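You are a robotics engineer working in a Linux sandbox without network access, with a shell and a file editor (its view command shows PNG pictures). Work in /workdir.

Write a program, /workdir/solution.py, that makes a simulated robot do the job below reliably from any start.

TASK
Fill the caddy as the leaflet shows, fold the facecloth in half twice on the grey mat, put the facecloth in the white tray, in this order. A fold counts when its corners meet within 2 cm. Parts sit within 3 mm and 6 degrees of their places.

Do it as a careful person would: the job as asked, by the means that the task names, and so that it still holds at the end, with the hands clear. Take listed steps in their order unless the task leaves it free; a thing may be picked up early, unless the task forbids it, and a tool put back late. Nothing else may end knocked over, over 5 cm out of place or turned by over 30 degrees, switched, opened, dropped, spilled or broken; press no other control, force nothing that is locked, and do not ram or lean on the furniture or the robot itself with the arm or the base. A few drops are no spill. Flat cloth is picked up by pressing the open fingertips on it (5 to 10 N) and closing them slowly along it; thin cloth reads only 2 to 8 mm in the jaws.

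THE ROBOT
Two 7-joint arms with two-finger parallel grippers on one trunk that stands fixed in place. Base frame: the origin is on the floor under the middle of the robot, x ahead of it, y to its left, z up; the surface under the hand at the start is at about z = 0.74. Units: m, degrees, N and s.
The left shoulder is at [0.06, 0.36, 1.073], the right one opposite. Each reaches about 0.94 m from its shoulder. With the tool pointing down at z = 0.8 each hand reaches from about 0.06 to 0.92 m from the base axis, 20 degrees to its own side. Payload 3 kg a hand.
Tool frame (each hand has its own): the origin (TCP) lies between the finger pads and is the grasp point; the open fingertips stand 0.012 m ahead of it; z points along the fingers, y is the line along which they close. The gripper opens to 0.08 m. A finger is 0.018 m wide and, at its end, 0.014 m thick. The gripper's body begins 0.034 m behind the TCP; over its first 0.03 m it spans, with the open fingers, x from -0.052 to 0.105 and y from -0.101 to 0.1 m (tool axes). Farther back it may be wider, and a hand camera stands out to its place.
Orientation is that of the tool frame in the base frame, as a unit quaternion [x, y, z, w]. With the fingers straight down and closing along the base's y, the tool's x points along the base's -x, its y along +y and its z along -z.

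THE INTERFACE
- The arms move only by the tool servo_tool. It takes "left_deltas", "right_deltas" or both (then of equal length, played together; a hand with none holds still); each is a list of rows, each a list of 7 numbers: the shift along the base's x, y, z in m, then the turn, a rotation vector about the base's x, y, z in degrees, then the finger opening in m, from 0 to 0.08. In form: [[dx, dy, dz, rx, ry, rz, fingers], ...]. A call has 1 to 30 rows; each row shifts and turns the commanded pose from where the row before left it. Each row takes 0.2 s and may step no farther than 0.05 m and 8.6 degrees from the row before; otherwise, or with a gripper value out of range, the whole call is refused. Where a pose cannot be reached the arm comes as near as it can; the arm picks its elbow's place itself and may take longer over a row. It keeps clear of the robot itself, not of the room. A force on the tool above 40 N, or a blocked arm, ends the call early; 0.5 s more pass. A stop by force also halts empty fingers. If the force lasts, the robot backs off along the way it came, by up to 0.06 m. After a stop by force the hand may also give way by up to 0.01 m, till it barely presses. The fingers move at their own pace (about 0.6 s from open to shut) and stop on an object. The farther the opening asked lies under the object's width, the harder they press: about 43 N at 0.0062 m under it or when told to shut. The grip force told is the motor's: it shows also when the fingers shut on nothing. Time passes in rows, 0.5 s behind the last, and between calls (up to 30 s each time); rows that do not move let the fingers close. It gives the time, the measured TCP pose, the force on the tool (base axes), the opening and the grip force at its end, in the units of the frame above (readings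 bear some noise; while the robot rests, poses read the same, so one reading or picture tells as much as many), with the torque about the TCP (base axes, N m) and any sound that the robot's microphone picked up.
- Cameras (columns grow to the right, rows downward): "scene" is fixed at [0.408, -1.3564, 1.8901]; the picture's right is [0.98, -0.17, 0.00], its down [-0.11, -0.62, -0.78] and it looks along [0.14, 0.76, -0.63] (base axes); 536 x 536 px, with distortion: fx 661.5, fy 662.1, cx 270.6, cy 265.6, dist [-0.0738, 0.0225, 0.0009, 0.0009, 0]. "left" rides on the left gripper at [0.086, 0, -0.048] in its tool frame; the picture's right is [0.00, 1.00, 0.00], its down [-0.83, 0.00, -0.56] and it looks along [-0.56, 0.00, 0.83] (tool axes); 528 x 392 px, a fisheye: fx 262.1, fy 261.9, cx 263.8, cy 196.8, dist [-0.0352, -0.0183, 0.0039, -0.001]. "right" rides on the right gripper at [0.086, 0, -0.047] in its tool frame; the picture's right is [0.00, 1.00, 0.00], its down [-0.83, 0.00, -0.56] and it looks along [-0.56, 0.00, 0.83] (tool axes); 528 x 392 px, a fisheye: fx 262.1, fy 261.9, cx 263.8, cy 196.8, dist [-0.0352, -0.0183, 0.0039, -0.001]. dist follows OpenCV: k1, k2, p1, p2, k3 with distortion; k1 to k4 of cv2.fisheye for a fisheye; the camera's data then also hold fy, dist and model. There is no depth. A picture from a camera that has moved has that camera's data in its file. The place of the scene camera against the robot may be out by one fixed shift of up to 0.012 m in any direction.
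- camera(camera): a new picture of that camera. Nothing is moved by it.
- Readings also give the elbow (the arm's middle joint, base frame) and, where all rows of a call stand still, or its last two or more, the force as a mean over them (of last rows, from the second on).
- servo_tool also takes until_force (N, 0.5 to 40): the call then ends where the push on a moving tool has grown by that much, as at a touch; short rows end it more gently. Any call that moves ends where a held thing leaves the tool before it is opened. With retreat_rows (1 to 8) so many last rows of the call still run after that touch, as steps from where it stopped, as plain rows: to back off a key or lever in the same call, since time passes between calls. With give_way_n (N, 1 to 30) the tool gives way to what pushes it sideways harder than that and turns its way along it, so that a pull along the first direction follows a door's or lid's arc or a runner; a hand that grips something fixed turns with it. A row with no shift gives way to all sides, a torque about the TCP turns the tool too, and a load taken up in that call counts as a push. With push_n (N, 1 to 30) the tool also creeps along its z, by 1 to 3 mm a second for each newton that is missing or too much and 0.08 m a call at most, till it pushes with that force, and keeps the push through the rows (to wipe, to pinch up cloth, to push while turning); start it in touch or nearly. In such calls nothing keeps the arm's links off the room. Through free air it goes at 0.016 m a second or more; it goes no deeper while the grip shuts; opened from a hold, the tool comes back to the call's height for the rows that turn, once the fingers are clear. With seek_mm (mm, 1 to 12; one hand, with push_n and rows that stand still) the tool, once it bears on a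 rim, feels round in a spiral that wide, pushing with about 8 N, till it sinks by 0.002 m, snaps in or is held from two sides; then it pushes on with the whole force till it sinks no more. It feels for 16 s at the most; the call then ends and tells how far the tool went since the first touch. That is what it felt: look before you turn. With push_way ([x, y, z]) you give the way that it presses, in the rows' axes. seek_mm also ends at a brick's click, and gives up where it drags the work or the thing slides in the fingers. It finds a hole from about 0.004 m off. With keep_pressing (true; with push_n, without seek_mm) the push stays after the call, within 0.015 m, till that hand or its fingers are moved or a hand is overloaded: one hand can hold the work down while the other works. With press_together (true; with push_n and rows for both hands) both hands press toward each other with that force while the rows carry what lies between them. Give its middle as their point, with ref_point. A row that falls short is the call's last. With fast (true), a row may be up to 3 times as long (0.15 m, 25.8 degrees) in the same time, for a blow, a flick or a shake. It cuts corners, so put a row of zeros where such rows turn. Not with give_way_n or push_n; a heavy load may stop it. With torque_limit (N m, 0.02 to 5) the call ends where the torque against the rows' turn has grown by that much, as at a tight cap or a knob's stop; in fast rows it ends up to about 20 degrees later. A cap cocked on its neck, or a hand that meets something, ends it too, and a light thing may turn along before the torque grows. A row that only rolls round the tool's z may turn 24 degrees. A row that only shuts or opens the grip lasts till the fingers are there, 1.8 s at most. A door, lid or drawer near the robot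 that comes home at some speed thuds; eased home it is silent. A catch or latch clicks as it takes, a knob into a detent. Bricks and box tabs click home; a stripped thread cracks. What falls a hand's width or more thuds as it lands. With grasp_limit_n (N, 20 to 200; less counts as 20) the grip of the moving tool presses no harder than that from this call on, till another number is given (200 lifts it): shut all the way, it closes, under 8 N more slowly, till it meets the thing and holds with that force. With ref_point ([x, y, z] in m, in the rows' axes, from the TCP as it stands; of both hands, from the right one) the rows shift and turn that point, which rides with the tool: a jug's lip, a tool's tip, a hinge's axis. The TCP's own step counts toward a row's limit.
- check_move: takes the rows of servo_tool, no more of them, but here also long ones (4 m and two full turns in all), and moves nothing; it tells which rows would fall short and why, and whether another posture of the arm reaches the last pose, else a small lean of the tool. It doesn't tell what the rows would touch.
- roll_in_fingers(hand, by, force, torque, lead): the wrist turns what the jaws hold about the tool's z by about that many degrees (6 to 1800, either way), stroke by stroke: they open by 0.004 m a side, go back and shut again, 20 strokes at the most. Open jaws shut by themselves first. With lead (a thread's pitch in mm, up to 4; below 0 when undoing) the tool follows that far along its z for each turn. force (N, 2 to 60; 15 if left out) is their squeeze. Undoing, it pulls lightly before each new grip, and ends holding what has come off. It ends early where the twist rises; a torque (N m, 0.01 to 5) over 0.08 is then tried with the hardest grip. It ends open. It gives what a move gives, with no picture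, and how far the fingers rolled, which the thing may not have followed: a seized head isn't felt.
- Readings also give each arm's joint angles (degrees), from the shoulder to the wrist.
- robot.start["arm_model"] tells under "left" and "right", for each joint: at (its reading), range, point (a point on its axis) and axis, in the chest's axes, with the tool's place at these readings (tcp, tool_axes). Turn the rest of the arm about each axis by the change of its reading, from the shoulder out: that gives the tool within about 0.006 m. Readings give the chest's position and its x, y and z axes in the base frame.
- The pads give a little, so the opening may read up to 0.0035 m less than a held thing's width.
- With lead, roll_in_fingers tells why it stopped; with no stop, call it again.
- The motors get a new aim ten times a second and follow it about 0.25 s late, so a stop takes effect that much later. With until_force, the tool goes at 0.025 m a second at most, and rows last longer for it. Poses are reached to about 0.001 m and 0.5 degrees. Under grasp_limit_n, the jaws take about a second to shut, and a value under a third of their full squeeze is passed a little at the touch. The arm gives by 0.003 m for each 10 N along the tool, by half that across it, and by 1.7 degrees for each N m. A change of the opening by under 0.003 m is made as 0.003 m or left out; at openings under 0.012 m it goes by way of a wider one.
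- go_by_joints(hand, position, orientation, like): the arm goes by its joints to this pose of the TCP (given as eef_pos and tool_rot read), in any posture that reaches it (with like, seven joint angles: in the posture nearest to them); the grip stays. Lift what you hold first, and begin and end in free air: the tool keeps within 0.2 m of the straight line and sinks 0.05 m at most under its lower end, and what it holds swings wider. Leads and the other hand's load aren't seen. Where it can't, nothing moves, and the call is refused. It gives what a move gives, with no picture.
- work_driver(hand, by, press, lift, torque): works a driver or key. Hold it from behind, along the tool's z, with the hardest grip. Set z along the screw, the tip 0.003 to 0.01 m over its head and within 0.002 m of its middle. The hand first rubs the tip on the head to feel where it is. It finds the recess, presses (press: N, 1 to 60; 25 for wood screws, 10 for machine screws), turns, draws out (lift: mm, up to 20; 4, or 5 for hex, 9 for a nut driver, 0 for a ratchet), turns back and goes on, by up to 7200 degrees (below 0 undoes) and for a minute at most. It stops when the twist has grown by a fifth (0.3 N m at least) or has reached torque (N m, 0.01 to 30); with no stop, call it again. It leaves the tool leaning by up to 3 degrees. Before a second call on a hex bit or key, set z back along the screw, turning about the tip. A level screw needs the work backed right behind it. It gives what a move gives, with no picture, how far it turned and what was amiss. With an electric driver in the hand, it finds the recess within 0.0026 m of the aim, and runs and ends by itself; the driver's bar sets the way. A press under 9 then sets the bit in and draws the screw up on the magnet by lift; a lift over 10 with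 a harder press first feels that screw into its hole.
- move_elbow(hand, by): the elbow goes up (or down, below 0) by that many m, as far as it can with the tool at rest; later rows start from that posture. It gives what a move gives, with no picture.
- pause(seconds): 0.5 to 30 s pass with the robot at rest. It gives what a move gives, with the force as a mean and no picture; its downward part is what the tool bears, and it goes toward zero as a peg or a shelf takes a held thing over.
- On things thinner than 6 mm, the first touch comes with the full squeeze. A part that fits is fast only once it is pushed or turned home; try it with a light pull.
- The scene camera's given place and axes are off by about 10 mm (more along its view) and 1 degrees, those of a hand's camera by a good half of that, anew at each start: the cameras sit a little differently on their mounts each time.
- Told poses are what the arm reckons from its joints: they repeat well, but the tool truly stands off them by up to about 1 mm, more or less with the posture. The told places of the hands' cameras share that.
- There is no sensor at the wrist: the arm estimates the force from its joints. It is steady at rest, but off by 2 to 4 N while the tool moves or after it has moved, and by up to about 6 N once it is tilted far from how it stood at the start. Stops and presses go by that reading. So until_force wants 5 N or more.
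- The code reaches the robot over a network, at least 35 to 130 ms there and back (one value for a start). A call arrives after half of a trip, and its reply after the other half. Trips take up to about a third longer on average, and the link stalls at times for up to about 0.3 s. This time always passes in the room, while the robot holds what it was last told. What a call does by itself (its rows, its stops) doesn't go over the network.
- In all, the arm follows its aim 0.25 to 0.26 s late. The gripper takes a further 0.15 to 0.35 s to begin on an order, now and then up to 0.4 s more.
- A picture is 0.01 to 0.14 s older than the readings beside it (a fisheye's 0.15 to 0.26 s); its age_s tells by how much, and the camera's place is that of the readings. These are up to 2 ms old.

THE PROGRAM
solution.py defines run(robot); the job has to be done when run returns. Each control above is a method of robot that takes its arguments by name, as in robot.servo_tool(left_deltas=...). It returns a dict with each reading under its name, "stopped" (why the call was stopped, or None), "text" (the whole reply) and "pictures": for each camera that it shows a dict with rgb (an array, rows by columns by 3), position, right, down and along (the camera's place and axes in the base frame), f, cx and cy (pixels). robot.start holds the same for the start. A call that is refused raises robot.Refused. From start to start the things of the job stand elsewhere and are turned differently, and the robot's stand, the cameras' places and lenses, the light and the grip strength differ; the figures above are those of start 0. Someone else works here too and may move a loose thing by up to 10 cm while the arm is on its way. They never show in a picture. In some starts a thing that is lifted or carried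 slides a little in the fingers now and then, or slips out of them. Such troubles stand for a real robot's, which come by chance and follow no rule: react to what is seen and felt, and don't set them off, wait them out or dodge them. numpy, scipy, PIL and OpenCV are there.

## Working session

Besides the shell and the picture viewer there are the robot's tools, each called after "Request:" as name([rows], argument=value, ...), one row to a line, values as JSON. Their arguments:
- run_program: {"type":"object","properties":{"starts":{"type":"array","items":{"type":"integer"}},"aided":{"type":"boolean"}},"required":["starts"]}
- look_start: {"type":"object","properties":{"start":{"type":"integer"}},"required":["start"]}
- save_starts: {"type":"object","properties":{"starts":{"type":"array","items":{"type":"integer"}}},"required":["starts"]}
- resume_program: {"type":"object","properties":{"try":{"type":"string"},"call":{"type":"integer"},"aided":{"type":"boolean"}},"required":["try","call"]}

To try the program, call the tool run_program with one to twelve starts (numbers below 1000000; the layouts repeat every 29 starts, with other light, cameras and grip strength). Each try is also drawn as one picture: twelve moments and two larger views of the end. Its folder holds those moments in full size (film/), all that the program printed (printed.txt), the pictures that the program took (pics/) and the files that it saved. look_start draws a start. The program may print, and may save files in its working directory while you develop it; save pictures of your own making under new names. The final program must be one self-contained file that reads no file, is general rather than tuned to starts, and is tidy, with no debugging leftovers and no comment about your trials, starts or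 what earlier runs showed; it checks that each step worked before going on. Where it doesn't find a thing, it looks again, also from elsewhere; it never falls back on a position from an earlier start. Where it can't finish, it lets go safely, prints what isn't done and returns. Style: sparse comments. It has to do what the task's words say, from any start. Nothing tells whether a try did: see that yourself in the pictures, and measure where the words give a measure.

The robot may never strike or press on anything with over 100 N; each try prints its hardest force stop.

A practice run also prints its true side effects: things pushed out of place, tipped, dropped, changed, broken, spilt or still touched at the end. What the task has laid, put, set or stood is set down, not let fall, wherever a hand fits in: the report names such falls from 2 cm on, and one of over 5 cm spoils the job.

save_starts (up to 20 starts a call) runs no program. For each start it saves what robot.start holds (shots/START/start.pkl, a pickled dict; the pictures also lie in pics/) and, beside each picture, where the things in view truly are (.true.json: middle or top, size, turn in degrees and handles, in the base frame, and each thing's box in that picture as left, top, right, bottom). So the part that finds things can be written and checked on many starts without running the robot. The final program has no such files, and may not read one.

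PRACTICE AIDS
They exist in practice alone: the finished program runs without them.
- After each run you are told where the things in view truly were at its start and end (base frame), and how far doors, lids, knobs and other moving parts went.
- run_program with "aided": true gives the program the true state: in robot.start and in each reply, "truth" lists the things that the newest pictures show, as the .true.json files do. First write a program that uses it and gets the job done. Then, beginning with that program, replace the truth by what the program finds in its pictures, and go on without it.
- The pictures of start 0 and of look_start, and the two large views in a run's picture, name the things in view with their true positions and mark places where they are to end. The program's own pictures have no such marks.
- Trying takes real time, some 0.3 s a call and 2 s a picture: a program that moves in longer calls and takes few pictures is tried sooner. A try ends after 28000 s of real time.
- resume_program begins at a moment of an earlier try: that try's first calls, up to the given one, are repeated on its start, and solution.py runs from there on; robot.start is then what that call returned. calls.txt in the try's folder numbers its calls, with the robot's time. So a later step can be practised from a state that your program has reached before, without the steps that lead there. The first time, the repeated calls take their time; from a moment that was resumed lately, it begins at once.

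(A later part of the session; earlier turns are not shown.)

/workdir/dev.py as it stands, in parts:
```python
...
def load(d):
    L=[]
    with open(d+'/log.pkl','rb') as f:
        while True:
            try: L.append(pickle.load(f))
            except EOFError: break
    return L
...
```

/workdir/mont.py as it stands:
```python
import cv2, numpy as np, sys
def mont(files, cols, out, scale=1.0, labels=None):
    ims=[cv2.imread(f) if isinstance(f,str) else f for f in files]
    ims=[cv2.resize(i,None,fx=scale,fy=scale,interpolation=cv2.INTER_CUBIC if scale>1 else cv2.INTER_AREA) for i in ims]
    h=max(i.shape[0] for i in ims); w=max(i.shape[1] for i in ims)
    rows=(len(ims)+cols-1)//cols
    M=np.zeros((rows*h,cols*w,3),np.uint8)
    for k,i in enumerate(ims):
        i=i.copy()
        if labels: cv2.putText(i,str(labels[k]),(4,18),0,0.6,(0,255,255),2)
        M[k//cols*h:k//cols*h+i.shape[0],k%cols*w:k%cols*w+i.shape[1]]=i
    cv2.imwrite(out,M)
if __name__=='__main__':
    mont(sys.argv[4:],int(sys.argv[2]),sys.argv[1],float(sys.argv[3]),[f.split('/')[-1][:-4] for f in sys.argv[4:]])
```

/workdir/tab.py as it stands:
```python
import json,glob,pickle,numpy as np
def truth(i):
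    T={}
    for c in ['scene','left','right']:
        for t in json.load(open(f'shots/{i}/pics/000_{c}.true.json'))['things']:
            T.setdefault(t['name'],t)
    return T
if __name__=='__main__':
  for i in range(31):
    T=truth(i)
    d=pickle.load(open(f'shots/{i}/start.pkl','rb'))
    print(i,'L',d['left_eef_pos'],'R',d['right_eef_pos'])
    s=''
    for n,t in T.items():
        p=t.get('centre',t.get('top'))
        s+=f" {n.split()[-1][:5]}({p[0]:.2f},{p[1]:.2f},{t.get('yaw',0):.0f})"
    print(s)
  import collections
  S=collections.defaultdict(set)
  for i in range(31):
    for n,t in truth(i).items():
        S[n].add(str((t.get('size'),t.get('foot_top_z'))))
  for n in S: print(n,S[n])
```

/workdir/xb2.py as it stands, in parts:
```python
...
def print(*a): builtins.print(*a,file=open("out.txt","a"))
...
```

```bash
cd /workdir; for s in 17 33; do grep -n -A14 'outline 2' runs/063_start$s/out.txt | cut -c1-190 | grep -v File | head -16; grep scoop runs/063_start$s/out.txt; done; ls runs/063_start17/film; tail -12 runs/063_start17/calls.txt | tr '\n' ';'
```

```text
110:409.9 outline 2 [[584.5, -17.0], [590.9, -176.9], [720.5, -172.4], [739.2, -17.0]] [142.1 157.7] -0.748
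111-409.9 ## 2 [[718, -169], [717, -136], [728, -139], [720, -179]] top 0.777 0.29
112-412.3   pic 42 call 194 look_again 
113-412.3 near 2 [[0.0, 0.0], [0.0, 0.0], [-0.2, -0.6], [0.8, 0.5]]
114-416.5   call 197 press r [0.7017, -0.1149, 0.7626] F[-0.8, -1.2, 11.0] op0.0697 g0.1 
115-420.2   call 198 pinch r [0.7025, -0.1145, 0.7629] F[0.7, -0.3, 11.9] op0.0185 g24.1 
116-421.4 holds [0.0185]
117-426.5 TROUBLE the arm fell short
118-439.5   pic 43 call 205 outline 
119-442.7   pic 44 call 207 outline 
120-447.4   pic 45 call 209 outline 
121-450.7   pic 46 call 211 outline 
122-450.7 Traceback (most recent call last):
124-    try: _run(_Spy(robot))
383.4 scoop right 15 0.006
110:384.8 outline 2 [[583.6, -62.2], [591.8, -217.6], [726.8, -214.3], [736.6, -63.3]] [144.  153.2] 0.057
111-384.8 ## 2 [[719, -210], [712, -189], [726, -192], [720, -223]] top 0.778 0.29
112-387.1   pic 42 call 194 look_again 
113-387.1 near 2 [[0.0, 0.0], [0.0, 0.0], [0.4, -0.4], [0.3, -0.6]]
114-391.2   call 197 press r [0.7027, -0.1558, 0.7632] F[-2.7, -2.1, 10.2] op0.0695 g0.0 
115-395.4   call 198 pinch r [0.7032, -0.154, 0.763] F[0.9, 0.0, 12.3] op0.0194 g26.4 
116-396.7 holds [0.0194]
117-401.7 way [(0, 0), (0, 0)]
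118-409.5 TROUBLE the arm fell short
119-425.8   pic 43 call 207 outline 
120-428.9   pic 44 call 209 outline 
121-433.6   pic 45 call 211 outline 
122-436.7   pic 46 call 213 outline 
123-436.7 Traceback (most recent call last):
362.9 scoop right 3 0.006
00_0s.png
01_27s.png
02_47s.png
03_76s.png
04_102s.png
05_124s.png
06_158s.png
07_194s.png
08_243s.png
09_303s.png
10_366s.png
11_451s.png
200 426.5 s servo_tool;201 433.2 s servo_tool;202 435.5 s servo_tool;203 437.3 s servo_tool;204 439.5 s servo_tool;205 439.7 s camera;206 442.7 s servo_tool;207 442.8 s camera;208 447.4 s servo_tool;209 447.6 s camera;210 450.7 s servo_tool;211 450.8 s camera;
```

View /workdir/runs/063_start33/film.png

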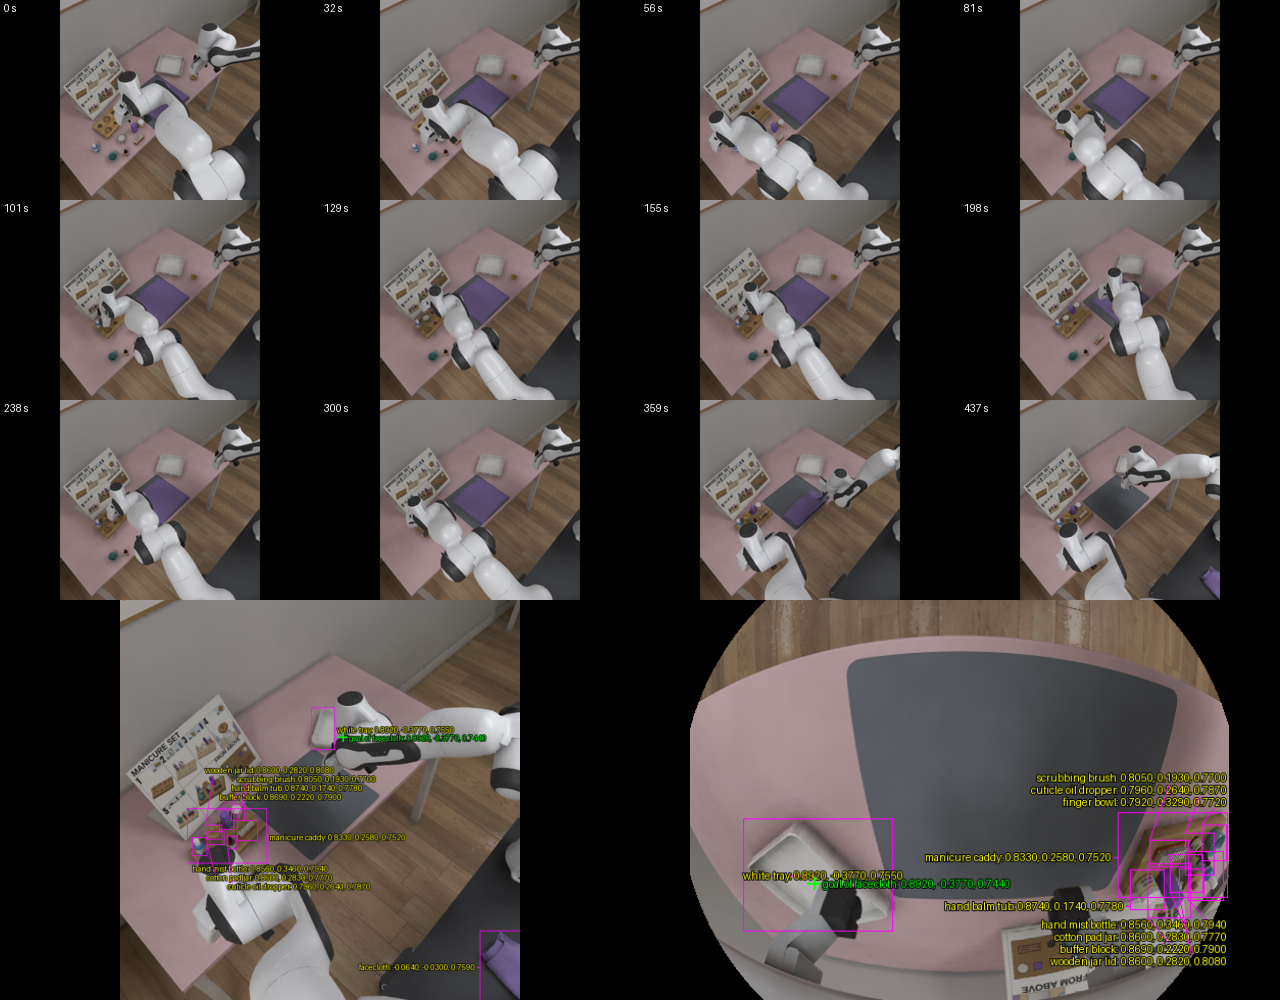

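```bash
cd /workdir; wc -l src/*.py; cat src/45_bench.py src/90_run.py xc.py tail.py mk.sh
```

```text
  148 src/10_shapes.py
  219 src/20_vision.py
  114 src/25_search.py
  108 src/30_arms.py
  103 src/40_plan.py
  173 src/45_bench.py
  257 src/50_caddy.py
   63 src/55_outline.py
  254 src/60_cloth.py
   10 src/90_run.py
 1449 total


CRUISE = 0.885
PLY = 0.005


class Bench:
    """What stands on the table, and how it is found."""

    def __init__(self, arms):
        self.arms = arms
        self.things = {name: Thing(name) for name in SHAPES}
        self.caddy, self.mat, self.tray = (self.things[name] for name in ('caddy', 'mat', 'tray'))
        self.found, self.seated = set(), []

    def others(self, *names):
        return [self.things[name] for name in self.things if name in self.found - {'mat', *names}]

    def back_edge(self):
        """How far ahead the table is known to be free of the leaflet."""
        return max(self.caddy.points()[:, 0].max(), self.mat.p[0] + 0.17) + 0.015

    def park(self, hand):
        p, aside = self.arms.aim[hand][0], np.array([0.5, 0.42 * SIDE[hand], 1.0])
        if np.linalg.norm(p - aside) > 0.01:
            self.arms.move({hand: [(at(p, max(p[2], 0.93)), None, None), (aside, attitude(), 0.08)]})

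    def view_from(self, hand, p, yaw=0, opening=0.08):
        """A picture from a pose, or from as near to it as the arm reaches."""
        p, q, now = np.array(p, float), attitude(yaw), self.arms.aim[hand][0]
        p[0] = min(p[0], self.back_edge() - 0.04) if 'caddy' in self.found else p[0]
        p -= unit(at(p - shoulder(hand), 0)) * max(0, 0.005 - spare_reach(hand, p, q))
        self.arms.move({hand: [(at(now, max(now[2], CRUISE)), None, None), (at(p, max(p[2], CRUISE)), q, opening),
                               (p, None, None)]}, rest=1)
        return self.arms.look(hand)

    def views_round(self, hand, centre, height, opening=0.08):
        return [self.view_from(hand, at(centre[:2] - heading(yaw) * 0.3 * (height - 0.8), height), yaw, opening)
                for yaw in (60, 0, -60)]

    def locate(self, thing, views, centre, reach, least=0.55):
        """Look for a thing that stands near a point; gives whether it was found."""
        others, step = self.others(thing.name), 0.006 if thing.radius < 0.1 else 0.012
        places = grid(np.subtract(centre[:2], reach), np.add(centre[:2], reach), step)
        places[:, 2] = TABLE + PLY * (thing.radius < 0.1) * self.over_cloth(places)
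        places = places[(gap(places + 0.004 * UP, others) > 0.006) & (places[:, 0] > self.mat.p[0] - 0.185)]
        result = standing(thing, views, places, step, others)
        if result.support > least:
            thing.take_pose(result)
            self.found.add(thing.name)
        return result.support > least

    def over_cloth(self, places):
        return (abs(places - self.mat.p)[..., :2] < 0.135).all(-1)

    def survey_right(self):
        views = [self.view_from('right', p, yaw) for p, yaw in
                 (((0.6, -0.22, 1.02), 0), ((0.68, -0.33, 0.98), 65), ((0.62, -0.02, 1.0), -55))]
        places = grid((0.6, -0.32), (0.86, 0.2), 0.014)
        search(self.mat, views, places, 0.014, [0])
        views += [self.view_from('right', at(self.mat.p + by, 0.91), yaw) for by, yaw in
                  (((-0.06, -0.1, 0), -25), ((-0.03, -0.16, 0), 60))]
        calibrate(self.arms.eyes['right'], views, self.mat, places, [0], [0])
        if self.mat.support < 0.3:
            raise Trouble('the mat was not found')
        self.found.add('mat')
        self.locate(self.tray, views, self.mat.p + (0.08, -0.4, 0), 0.18)
        self.locate(self.things['lid'], views, (0.7, -0.33), (0.22, 0.38))

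    def survey_left(self):
        views = [self.view_from('left', p, yaw) for p, yaw in
                 (((0.68, 0.5, 1.0), -65), ((0.58, 0.34, 1.02), 0), ((0.68, 0.24, 1.0), 65))]
        places = grid((0.58, 0.0), (0.95, 0.62), 0.014)
        search(self.caddy, views, places, 0.014)
        views += [self.view_from('left', at(self.caddy.p + (-0.03, -0.01 * side, 0), 0.89), 65 * side)
                  for side in (1, 0, -1)]
        calibrate(self.arms.eyes['left'], views, self.caddy, places, None, [0, 180])
        if self.caddy.support < 0.6:
            raise Trouble('the caddy was not found')
        self.found.add('caddy')
        for name in ('bottle', 'block', 'bowl', 'dropper', 'brush', 'tub', 'jar'):
            self.locate(self.things[name], views[:3], (0.7, 0.35), (0.2, 0.4))

    def track_caddy(self, views):
        """Fit the caddy where it was, or else search round there; what is in it goes along."""
        caddy, others = self.caddy.copy(), self.others('caddy')
        if fit(caddy, views, ON_TABLE, (6, 3, 2), others) < 0.5:
            places = grid(self.caddy.p - 0.13, self.caddy.p + 0.13, 0.012)
            yaws = self.caddy.yaw + np.arange(-45, 46, 15)
            caddy = standing(caddy, views, places, 0.012, self.others('caddy', *self.seated), yaws)
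        if caddy.support < 0.5:
            return False
        self.caddy.take_pose(caddy)
        for name in self.seated:
            self.things[name].take_pose(seat_of(name, caddy))
        return True

    def track_tray(self, views):
        """Fit the tray where it was, or else search round there, leaving aside what the cloth hides."""
        for view in views:
            view.known_clear = view.clear * (cv2.dilate(view.share['cloth'], np.ones((7, 7))) < 0.5)
        tray = self.tray.copy()
        if fit(tray, views, ON_TABLE, (8, 5, 3, 2)) > 0.5:
            self.tray.take_pose(tray)
        else:
            self.locate(self.tray, views, self.tray.p, 0.13, 0.5)

    def is_there(self, thing, view):
        """Fit a standing thing near where it is thought to be; gives whether it is there."""
        fits = [thing.copy(), thing.copy()]
        for guess, reaches in zip(fits, ((3, 3, 2), (10, 5, 3, 2))):
            fit(guess, [view], ON_TABLE, reaches, self.others(thing.name))
        guess = max(fits, key=lambda result: result.support)
        trace('there', thing.name, fits[0].support, fits[1].support, (guess.p - thing.p) * 1000)
        if guess.support < 0.45 or likeness(guess, [view], guess.p[None], guess.q)[0] < 0.2:
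            return False
        thing.take_pose(guess)
        return True

    def is_seated(self, thing, views):
        """Whether the pictures show a thing upright and all the way down in its place in the caddy."""
        seat, others = seat_of(thing.name, self.caddy), self.others(thing.name)
        fits = [Thing(thing.name, seat.p + rise * UP, seat.q, seat.sunk - rise) for rise in (0, seat.sunk)]
        for guess in fits:
            fit(guess, views, (0.002, 0.002, 0.003, 4, 6, 3), (4, 3, 2), others, axes=seat.q)
        seen = max(fits, key=lambda guess: guess.support + 0.05 * (guess is fits[0]))
        off = np.linalg.norm(seen.middle - seat.middle)
        trace('seen', thing.name, seen.support, fits[1].support, off * 1000, seen.tilt)
        if seen.support < 0.55 or off > 0.003 or seen.tilt > (10 if thing.name == 'brush' else 4.5):
            return False
        thing.take_pose(seat)
        self.found.add(thing.name)
        return True

    def neighbours_moved(self, view, target):
        """Find anew the loose things near the target that are plainly no longer where they were."""
        moved = False
        for thing in self.others(target.name, 'caddy', 'tray', *self.seated):
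            was = thing.p
            if np.linalg.norm(was - target.p) < 0.2 and thing.tilt < 1 and view.shows(thing, self.others(thing.name)):
                if likeness(thing, [view], was[None], thing.q)[0] < 0.1 and self.locate(thing, [view], was, 0.12, 0.7):
                    trace('neighbour', thing.name, (thing.p - was) * 1000)
                    moved |= np.linalg.norm(thing.p - was) > 0.008
        return moved

    def find(self, hand, thing):
        """Look from several sides for a thing, however it stands or lies, first near where it last was."""
        self.found.discard(thing.name)
        known = thing.p[0] > 0.3
        centre = thing.middle if known else np.array([0.66, 0.33 * SIDE[hand], TABLE])
        for reach, height in ((0.13, 0.9), (0.3, 1.0)) if known else ((0.35, 1.0),):
            views = self.views_round(hand, centre, height)
            if hand == 'left' and self.track_caddy(views) and thing.sunk and self.is_seated(thing, views):
                return
            if self.locate(thing, views, centre, reach, 0.75):
                return
            others = self.others(thing.name)
            on_table, seat = Thing(thing.name), seat_of(thing.name, self.caddy)
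            self.locate(on_table, views, centre, reach)
            self.found.discard(thing.name)
            on_caddy = standing(thing, views, self.caddy.world(grid((-0.115, -0.065), (0.12, 0.07), 0.006, 0.024)),
                                0.006, others)
            guesses = [Thing(thing.name, seat.p + share * seat.sunk * UP, seat.q) for share in (0.5, 1)]
            anyhow = fallen(thing, views, centre, reach, others, guesses)
            thing.take_pose(max(on_table, on_caddy, anyhow, key=lambda found: found.support - 0.06 * (found is anyhow)))
            trace('find', thing.name, on_table.support, on_caddy.support, anyhow.support, anyhow.middle * 1000, anyhow.tilt)
            if thing.support > 0.55:
                if thing.name == 'block' and thing.tilt > 90:
                    thing.place(thing.middle, thing.q * Rot.from_euler('x', np.pi))
                self.found.add(thing.name)
                return
        thing.take_pose(Thing(thing.name, centre))
        raise Trouble(f'the {thing.name} was not found')


def run(robot):
    bench = Bench(Arms(robot))
    bench.survey_right()
    bench.park('right')
    bench.survey_left()
    Filler(bench).fill()
    Folder(bench).fold_and_stow()
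    bench.park('right')


def truth_cloth(tag):
    t=[t for t in _LOG[-1]['truth'] or [] if t['name']=='facecloth']
    if not t: return
    t=t[0]; c=np.array(t['own_corners'])[:,:2]; y=Rot.from_euler('z',0)
    trace('##',tag,np.round(c*1000).astype(int).tolist(),'top',t['top_z'],t['lies_open'])
VARS=[dict(grip=(0,-0.006),drag=(0,1),L=0.07),dict(grip=(0.042,-0.018),drag=(1,0),L=0.12),dict(grip=(-0.04,-0.004),drag=(-1,0.6),L=0.12)]
_run0=run
def run(robot):
    k=int(sum(robot.start['right_eef_pos'])*1e4)%len(VARS); k=1; V.update(VARS[k]); trace('VAR',k,V)
    _run0(robot)


import pickle, inspect, traceback
np.set_printoptions(precision=1,suppress=True,linewidth=200)
_LOG=[]; _T=[0.0]; _B=[None]
def trace(*a):
    with open('out.txt','a') as f: print(f'{_T[0]:.1f}',*[round(float(x),3) if isinstance(x,(float,np.floating)) else x for x in a],file=f)
class _Spy:
    def __init__(s,r): s.r=r; s.start=r.start; s.st=r.start; s.n=0
    def __getattr__(s,name):
        def call(**k):
            a=getattr(s.r,name)(**k); s.n+=1; st=[f.function for f in inspect.stack(0)[1:8]]
            who=next((f for f in st if f not in('look','move','go','travel','shift','view_from','views_round','<listcomp>','<dictcomp>')),'')
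            if name=='camera':
                b=_B[0]; fr=[f.frame.f_locals for f in inspect.stack(0)[1:8]]; th=next((f['thing'].name for f in fr if isinstance(f.get('thing'),Thing)),'')
                _LOG.append(dict(tag=who,thing=th,n=s.n,cam=k['camera'],pic=a['pictures'][k['camera']],st={u:v for u,v in s.st.items() if u not in('pictures','truth')},truth=a.get('truth'),
                   eye={h:(e.error,e.table) for h,e in b.arms.eyes.items()},things={n:(t.p,t.q.as_quat()) for n,t in b.things.items() if n in b.found},hold=None))
                with open('log.pkl','ab') as f: pickle.dump(_LOG[-1],f)
                trace('  pic',len(_LOG)-1,'call',s.n,who,th)
            elif 'time' in a:
                s.st=a; _T[0]=a['time']
                if name!='servo_tool' or a['stopped'] and 'until_force' not in k or 'push_n' in k:
                    trace('  call',s.n,who,*[f"{h[0]} {a[h+'_eef_pos']} F{a[h+'_contact_force']} op{a[h+'_opening']} g{a[h+'_grip_force']}" for h in HANDS if h+'_deltas' in k],(a['stopped'] or '')[:60])
            return a
        return call
_init=Bench.__init__
def _i(s,*a): _B[0]=s; _init(s,*a)
Bench.__init__=_i
_run=run
def run(robot):
    try: _run(_Spy(robot))
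    except Exception: trace(traceback.format_exc()); print(traceback.format_exc()[-90:])
#!/bin/sh
cd /workdir; cat src/*.py "$@" tail.py > solution.py; python3 -m py_compile solution.py
```

```bash
cd /workdir; cat src/60_cloth.py
```

```text
# By the number of folds: the size of the cloth's outline and the heights of its corners.
CLOTH = {0: ((0.284, 0.301), (0.744, 0.744, 0.744, 0.744)),
         1: ((0.148, 0.303), (0.748, 0.748, 0.748, 0.746)),
         2: ((0.15, 0.16), (0.755, 0.753, 0.753, 0.755))}
AHEAD = heading(0)
PRESS = {'push_way': [0, 0, -1]}
V = dict(sy=0.01, bl=0.002, br=0.0045, bite=0.036, short=0.018, ddx=0.001, dx=0.035, tl=15, zend=0.774, grip=(0.0, -0.006), drag=(0, 1), L=0.07, f=12, w=0.07)


class Folder:
    """Folds the facecloth and lays it in the tray."""

    def __init__(self, bench):
        self.bench, self.arms = bench, bench.arms
        self.centre, self.folds = bench.mat.p[:2], 0

    def outline(self):
        """Look down on the cloth, from more sides if need be, and tell from its size how often it is folded."""
        views = []
        for yaw in (0, 60, -60, 0):
            height, back = (0.93, 0.01) if self.folds and len(views) != 1 else (1.0, 0.066)
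            views.append(self.bench.view_from('right', at(self.centre - heading(yaw) * back, height), yaw))
            rough = rough_patch(views, self.centre, 0.747)
            if not rough:
                continue
            self.centre = rough.middle
            self.folds = min(CLOTH, key=lambda folds: abs(np.log(rough.size.prod() / np.prod(CLOTH[folds][0]))))
            patch, count = traced_patch(rough, views, CLOTH[self.folds][1])
            if count == 4:
                trace('outline', self.folds, np.round(patch.corners * 1000, 1).tolist(), patch.size * 1000, patch.yaw)
                truth_cloth(self.folds)
                return patch
        raise Trouble('the facecloth was not found')

    def look_again(self, patch, hands):
        """The outline as the hands see it from close by; raises if the cloth has been moved."""
        near, count = traced_patch(patch, [self.arms.look(hand) for hand in hands], CLOTH[self.folds][1])
        trace('near', count, np.round((near.corners - patch.corners) * 1000, 1).tolist())
        if not count or np.linalg.norm(near.corners - patch.corners, axis=1).sum() > 0.009 * count:
            raise Trouble('the facecloth has moved')
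        return near

    def hover(self, poses, opening):
        arms = self.arms
        arms.travel({hand: [(at(arms.aim[hand][0], max(arms.aim[hand][0][2], CRUISE)), None, None),
                            (at(p, CRUISE), q, opening), (p, None, None)] for hand, (p, q) in poses.items()},
                    rest=2, grasp_limit_n=200)

    def press(self, places, force):
        """Set the open fingertips on the cloth."""
        self.arms.travel({hand: [(p + 0.02 * UP, None, None)] for hand, p in places.items()})
        self.arms.travel({hand: [(p, None, None)] for hand, p in places.items()}, step=0.01)
        self.arms.move(dict.fromkeys(places, [(None, None, None)] * 6), push_n=force, **PRESS)

    def pinch(self, places, force):
        """Press on the cloth and gather it between the fingers."""
        self.press(places, force)
        closing = [(None, None, opening) for opening in np.linspace(self.arms.asked['right'], 0, 11)[1:]]
        self.arms.move(dict.fromkeys(places, closing), rest=3, push_n=force, **PRESS)
        self.arms.move(dict.fromkeys(places, [(None, None, 0)]), rest=2)

    def unpinch(self, hands, width):
        """Spread the gathered cloth flat again and lift the hands off it."""
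        arms = self.arms
        arms.move(dict.fromkeys(hands, [(None, None, 0)] * 4), push_n=10, **PRESS)
        opening = [(None, None, opening) for opening in np.linspace(0.025, width + 0.004, 9)]
        arms.move(dict.fromkeys(hands, opening), rest=3, push_n=10, **PRESS)
        arms.move({hand: [(arms.aim[hand][0] + 0.07 * UP, None, None)] for hand in hands}, step=0.015)

    def holds(self, hands, least):
        trace('holds', [self.arms.opening(hand) for hand in hands])
        return all(self.arms.opening(hand) > least for hand in hands)

    def is_crowded(self, patch):
        """Whether the sides of the flat cloth are too near other things, or too far off, for both hands."""
        others = self.bench.others()
        sides = np.vstack([np.linspace(*patch.corners[pair], 20) for pair in ([0, 3], [1, 2])])
        hands = [attitude(patch.yaw + 90 * SIDE[hand]).apply(hand_points(0.055))
                 + at(patch.ends[hand] - SIDE[hand] * 0.018 * patch.left, 0.755) for hand in HANDS]
        return (gap(np.c_[sides, np.full(len(sides), 0.745)], others).min() < 0.005
                or gap(np.vstack(hands), others).min() < 0.012
                or min(spare_reach(hand, at(patch.ends[hand], 0.755), attitude()) for hand in HANDS) < 0.01)

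    def drag(self, hand, start, end, yaw, turn, opening):
        """Press the fingertips on the flat cloth and draw it along."""
        self.hover({hand: (at(start, 0.85), attitude(yaw))}, opening)
        self.press({hand: at(start, 0.766)}, 8)
        self.arms.go(hand, at(end, self.arms.aim[hand][0][2]), attitude(yaw + turn), step=0.005, push_n=8, **PRESS)
        self.arms.shift(hand, 0.07 * UP, step=0.015)

    def arrange(self, patch):
        """Give the flat cloth room, or draw a ruck out of one of its sides; gives whether there was any need."""
        if self.is_crowded(patch):
            self.centre = self.bench.mat.p[:2] + (0, -0.005)
            self.drag('right', patch.middle, self.centre, patch.yaw, -patch.yaw, 0.07)
            return True
        for hand, corner, side in zip(HANDS, patch.corners, patch.sides[::2]):
            missing = CLOTH[0][0][0] - side
            if missing > 0.005:
                start = corner + 0.045 * patch.ahead - 0.025 * SIDE[hand] * patch.left
                self.bench.park('right' if hand == 'left' else 'left')
                self.drag(hand, start, start - (missing + 0.004) * patch.ahead, patch.yaw + 90 * SIDE[hand], 0, 0.02)
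                return True
        return False

    def first_fold(self, patch):
        """Lift the cloth by the middles of its sides, so that it hangs in two, and lay it down toward the robot."""
        arms, mat = self.arms, self.bench.mat

        def grips(patch):
            return {hand: patch.ends[hand] - SIDE[hand] * 0.018 * patch.left + beyond * patch.ahead
                    for hand, beyond in zip(HANDS, (V['bl'], V['br']))}

        for hand in HANDS[::-1]:
            p = grips(patch)[hand] + 0.04 * SIDE[hand] * patch.left
            self.hover({hand: (at(p, 0.9), attitude(patch.yaw + 90 * SIDE[hand]))}, 0.055)
        self.hover({hand: (at(p, 0.82), None) for hand, p in grips(patch).items()}, 0.055)
        places = grips(self.look_again(patch, HANDS))
        self.pinch({hand: at(p, 0.766) for hand, p in places.items()}, 9)
        if not self.holds(HANDS, 0.002):
            self.unpinch(HANDS, 0.055)
            raise Trouble('the facecloth was missed')
        arms.travel({hand: [(at(p - SIDE[hand] * 0.003 * patch.left, 0.9), None, None)] for hand, p in places.items()},
                    step=0.012)
        half = np.linalg.norm(places['left'] - places['right']) / 2 - 0.003

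        def laying(hand, share):
            p = mat.p[:2] + (0.137 * share - 0.15, V['sy'] + SIDE[hand] * half)
            q = leaning(attitude(90 * SIDE[hand]), -AHEAD, max(0, 15 - 19 * share))
            return at(p, 0.772 + 0.1195 * share), q, None

        arms.travel({hand: [laying(hand, 1)] for hand in HANDS}, step=0.015, rest=3)
        arms.travel({hand: [laying(hand, share) for share in np.linspace(1, 0, 9)[1:]] for hand in HANDS},
                    step=0.012, rest=2)
        arms.move(dict.fromkeys(HANDS, [(None, None, 0.035)]), rest=2)
        arms.move({hand: [(arms.aim[hand][0] + (-0.02, 0, 0.06), None, None)] for hand in HANDS}, step=0.015)
        self.centre, self.folds = mat.p[:2] + (-0.045, 0.01), 1

    def second_fold(self, patch):
        """Pin the left end with one finger, push its edge up with the other, and turn it over onto the right end."""
        arms, left, bite = self.arms, patch.left, V['bite']
        edge = patch.ends['left'] + V['dx'] * patch.ahead
        end = patch.ends['right'] + V['short'] * left + (V['dx'] + V['ddx']) * patch.ahead
        openings = np.r_[np.arange(bite + 0.006, 0.011, -0.004), 0]

        def scooping(opening, rise=0.0):
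            half = max(opening, 0.008) / 2
            return at(edge + left * (half + 0.0025 - bite), 0.75 + 0.122 * half + rise)

        def turning_over(angle, pitch):
            start = scooping(0)[:2]
            z = 0.758 + (V['zend'] - 0.758) * angle / np.pi + 0.1 * np.sin(angle)
            lean = 7 - (7 + V['tl']) * np.clip((angle - 0.17) / 2.27, 0, 1)
            q = leaning(attitude(patch.yaw, pitch), left, lean)
            return at(start + (end - start) * (1 - np.cos(angle)) / 2, z), q, None

        def spare(hand, pitch):
            first, last = turning_over(0, pitch), turning_over(np.pi, pitch)
            return min(spare_reach(hand, scooping(openings[0]), first[1]), spare_reach(hand, *last[:2]), 0.006)

        hand, pitch = max(((hand, pitch) for pitch in range(0, 16, 3) for hand in HANDS[::-1]), key=lambda way: spare(*way))
        trace('scoop', hand, pitch, spare(hand, pitch))
        arc = [turning_over(angle, pitch) for angle in np.radians([5, *range(15, 151, 15), 162, 172, 180])]
        if hand == 'left':
            self.bench.park('right')
        self.hover({hand: (scooping(openings[0], 0.08), arc[0][1])}, openings[0])
        self.look_again(patch, [hand])
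        arms.travel({hand: [(scooping(openings[0], 0.024), None, None)]})
        arms.go(hand, scooping(openings[0]), step=0.006, rest=2)
        arms.move({hand: [(scooping(now), None, then) for now, then in zip(openings, np.r_[openings[1:], 0])]}, rest=3)
        arms.go(hand, opening=0)
        arms.move({hand: arc[:2]}, step=0.02, rest=1)
        if not self.holds([hand], 0.004):
            arms.move({hand: [arc[0], (None, None, 0.045)]}, step=0.01, rest=3)
            raise Trouble('the end of the facecloth was missed')
        arms.travel({hand: arc[2:]}, step=0.02, rest=2)
        arms.go(hand, opening=0.035, rest=3)
        arms.shift(hand, at(-0.03 * left, 0.04), step=0.012)
        self.centre, self.folds = patch.middle - 0.075 * left, 2

    def way_down(self, z):
        """Poses that set the hanging cloth's lower end in the tray and draw the rest out flat from there."""
        tray, grip, drag, length = self.bench.tray, np.array(V['grip']), unit(V['drag']), V['L']

        def reaching(p, yaw):
            towards = unit((shoulder('right') - p)[:2])
            turns = [leaning(attitude(yaw), towards, lean) for lean in range(0, 46, 3)]
            return next((q for q in turns if spare_reach('right', p, q) > 0.004), turns[-1])

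        def way(yaw):
            frame = np.array([heading(yaw), heading(yaw + 90)])
            end, slope = at(tray.p[:2] + grip @ frame, z), at(-drag @ frame * length * 1.1, length)
            points = [end + slope + 0.05 * UP, *(end + slope * share for share in np.linspace(1, 0, 5))]
            return [(p, reaching(p, yaw), None) for p in points]

        def awkwardness(poses):
            tilts = [abs(q.as_matrix()[2, :2]) for _, q, _ in poses]
            return (tilts[-1] + 0.2 * tilts[1]) @ [1, 3] + 1e-3 * abs(yaw_of('right', poses[-1][1]))

        return min((way(yaw) for yaw in wrap(tray.yaw, 90) + np.arange(-90, 181, 90) if -100 < yaw < 185), key=awkwardness)

    def into_tray(self, patch):
        """Gather all layers near their open edge, carry them over and lay them out in the tray."""
        arms, frame = self.arms, np.array([patch.ahead, patch.left])
        grip, drag, length, width = np.array(V['grip']), unit(V['drag']), V['L'], V['w']
        place = patch.middle + grip @ frame
        self.hover({'right': (at(place, 0.85), attitude(patch.yaw))}, width)
        self.look_again(patch, ['right'])
        self.pinch({'right': at(place, 0.776)}, V['f'])
        if not self.holds(['right'], 0.012):
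            self.unpinch(['right'], width)
            raise Trouble('not all layers of the facecloth were caught')
        z = arms.aim['right'][0][2] + 0.014
        trail = -drag @ frame * length
        arms.travel({'right': [(at(place + 0.6 * trail, z + length), None, None),
                               (at(place + trail, z + length + 0.07), None, None)]}, step=0.012, rest=1)
        for _ in range(3):
            way, aimed = self.way_down(z), self.bench.tray.p
            trace('way', [(round(yaw_of('right', q)), round(np.degrees(np.arccos(-q.apply(UP)[2])))) for _, q, _ in way[::5]])
            arms.travel({'right': way[:1]}, step=0.02, rest=2)
            self.bench.track_tray([arms.look('right')])
            trace('tray', (self.bench.tray.p - aimed) * 1000, self.bench.tray.support)
            if np.linalg.norm(self.bench.tray.p - aimed) < 0.01:
                break
        arms.travel({'right': self.way_down(z)[1:]}, step=0.01, rest=2)
        self.unpinch(['right'], width)
        self.centre = self.bench.tray.p[:2]

    def let_go(self):
        """Set down what the hands still hold and lift them."""
        arms = self.arms
        holding = [hand for hand in HANDS if arms.asked[hand] == 0]
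        if holding:
            arms.move({hand: [(at(arms.aim[hand][0], 0.77), None, None)] for hand in holding}, step=0.005, until_force=7)
            arms.move(dict.fromkeys(holding, [(None, None, 0.05)]), rest=3)

    def fold_and_stow(self):
        bench = self.bench
        for attempt in range(12):
            bench.park('left')
            patch = self.outline()
            if abs(patch.sides - np.tile(CLOTH[self.folds][0], 2)).max() > 0.03:
                raise Trouble('the facecloth does not lie neatly')
            if self.folds == 2 and np.linalg.norm(patch.middle - bench.tray.p[:2]) < 0.03:
                return
            try:
                if self.folds or attempt > 4 or not self.arrange(patch):
                    (self.first_fold, self.second_fold, self.into_tray)[self.folds](patch)
            except Trouble as trouble:
                trace('TROUBLE', trouble)
                self.let_go()
        raise Trouble('the facecloth could not be taken')
```

```bash
cd /workdir; cat dev.py sc.py; ls -d runs/063*; python3 -c "
from dev import *
import pickle
for s in (13,24,49,33,2,17):
    L=load(63,s)
    e=L[-1]
    print(s, e['things'].get('tray'), [ (t['name'],t.get('middle') or t.get('center') or t.get('position')) for l in L[:6] for t in (l['truth'] or []) if 'tray' in t['name']][:1])
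"; grep -A12 -m1 'holds.*' runs/063_start17/out.txt | head -5; tail -22 runs/063_start17/out.txt
```

```text
import glob,pickle,sys,time,json
exec(''.join(open(f).read() for f in sorted(glob.glob('/workdir/src/*.py'))))
from mont import mont
from tab import truth as truth0
NAMES={'bottle':'hand mist bottle','jar':'cotton pad jar','block':'buffer block','tub':'hand balm tub','bowl':'finger bowl','dropper':'cuticle oil dropper','brush':'scrubbing brush','lid':'wooden jar lid','caddy':'manicure caddy','mat':'grey mat','tray':'tray'}
def mkview(l,eye):
    h=l['cam']; st=l['st']
    v=View(l['pic'],eye,(np.array(st[h+'_eef_pos']),Rot.from_quat(st[h+'_tool_rot'])),st[h+'_opening']); v.tag=l['tag']; return v
def truths(d,L):
    T=truth0(int(d.split('start')[1])%29)
    for l in L:
        for t in l.get('truth') or []: T.setdefault(t['name'],t)
    return T
def tthing(T,n):
    t=T[NAMES[n]]; c=t.get('centre',t.get('top')); return Thing(n,at(c,t['foot_top_z'][0] if 'foot_top_z' in t else TABLE),spin(t['yaw']+(90 if n=='mat' else 0)))
def draw(v,things,others=(),S=3,reach=3,box=None,pad=15):
    im=cv2.resize(v.rgb[...,::-1].astype(np.uint8),None,fx=S,fy=S,interpolation=cv2.INTER_CUBIC)
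    hid=cv2.resize(v.clear,None,fx=S,fy=S,interpolation=cv2.INTER_NEAREST)==0; im[hid,0]=im[hid,0]//2+100
    sc=v.paint([*things,*others]); A=[]
    for t in things:
        for pc in t.pieces:
            _,uv,n=v.contour(t,pc); A.append(uv)
            for u in uv: cv2.circle(im,tuple(np.round((u+.5)*S-.5).astype(int).tolist()),0,(0,0,255),-1)
        loc,uv,n,k=v.edges(t,sc,reach)
        for u in uv: cv2.circle(im,tuple(np.round((u+.5)*S-.5).astype(int).tolist()),1,(0,255,0),-1)
    if box is None:
        A=np.vstack(A); box=[*(A.min(0)-pad).clip(0),*(A.max(0)+pad)]
    b=(np.array(box)*S).astype(int); im=im[b[1]:b[3],b[0]:b[2]]
    return cv2.rotate(np.ascontiguousarray(im),cv2.ROTATE_180)
np.set_printoptions(precision=2,suppress=True,linewidth=200)
def trace(*a): print(*a)
def load(d):
    L=[]
    with open(d+'/log.pkl','rb') as f:
        while True:
            try: L.append(pickle.load(f))
            except EOFError: break
    return L
def lview(L,i):
    l=L[i]; eye=Eye(); eye.error,eye.table=L[-1]['eye'][l['cam']]; return mkview(l,eye)
def lthings(l): return {n:Thing(n,p,Rot.from_quat(q)) for n,(p,q) in l['things'].items()}
def rdir(r,s): return glob.glob(f'runs/{int(r):03d}_start{s}')[0]
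import glob,sys,re,numpy as np
for r in sys.argv[1:]:
  for d in sorted(glob.glob(f'runs/{int(r):03d}_*'),key=lambda d:int(d.split('start')[1])):
    o=d.split('/')[1].replace('_start',':')
    for l in open(d+'/out.txt'):
        w=l.split()
        if len(w)<2: continue
        if w[1]=='VAR': o+=' V'+w[2]
        if w[1]=='holds': o+=' op'+','.join('%.1f'%(1000*x) for x in eval(''.join(w[2:])))
        if w[1]=='outline': P=np.array(eval(l[l.index('[['):l.index(']]')+2]))
        if w[1]=='way': o+=' '+''.join(w[2:])
        if w[1]=='##' and w[2]!='0':
            c=np.array(eval(l[l.index('[['):l.index(']]')+2]))
            if w[2]=='1': o+=' |1 L%d,%d R%d,%d'%(*(c[3]-c[0]),*(c[2]-c[1]))
            else:
                k=np.argmin(np.linalg.norm(P-c.mean(0),axis=1)); e=P[k]-P[k-1]+P[(k+1)%4]-P[k-2]; a=np.round(np.arctan2(e[1],e[0])/np.pi*180/15)*15 if k!=2 else 0
                a=np.radians(a); R=np.array([[np.cos(a),-np.sin(a)],[np.sin(a),np.cos(a)]]); m=np.round((c-c[1])@R).astype(int)
                o+=' |2 c0(%d,%d) c2(%d,%d) c3(%d,%d) MAX %.0f top %s'%(*m[0],*m[2],*m[3],max(np.linalg.norm(a-b) for a in c for b in c),w[-2][2:])
        if (w[1]=='TROUBLE' and 'facecloth' in l) or 'Error' in l or 'Trouble:' in l or 'Refused' in l: o+=' !!'+l.strip()[-60:]
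    print(o)
runs/063_start13
runs/063_start17
runs/063_start2
runs/063_start24
runs/063_start33
runs/063_start49
362.7 holds [0.0062, 0.0066]
383.4   pic 39 call 180 outline 
383.4 outline 1 [[578.4, 148.7], [581.9, -160.2], [723.3, -152.0], [718.4, 150.8]] [140.8 305.9] 1.204
383.4 ## 1 [[709, 154], [712, -148], [722, -151], [715, 149]] top 0.759 0.54
383.4 scoop right 15 0.006
421.4 holds [0.0185]
426.5 TROUBLE the arm fell short
439.5   pic 43 call 205 outline 
442.7   pic 44 call 207 outline 
447.4   pic 45 call 209 outline 
450.7   pic 46 call 211 outline 
450.7 Traceback (most recent call last):
  File "solution.py", line 1492, in run
    try: _run(_Spy(robot))
         ~~~~^^^^^^^^^^^^^
  File "solution.py", line 1461, in run
    _run0(robot)
    ~~~~~^^^^^^^
  File "solution.py", line 1448, in run
    Folder(bench).fold_and_stow()
    ~~~~~~~~~~~~~~~~~~~~~~~~~~~^^
  File "solution.py", line 1428, in fold_and_stow
    patch = self.outline()
  File "solution.py", line 1220, in outline
    raise Trouble('the facecloth was not found')
<run_path>.Trouble: the facecloth was not found
Traceback (most recent call last):
  File "<string>", line 5, in <module>
    L=load(63,s)
TypeError: load() takes 1 positional argument but 2 were given
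```

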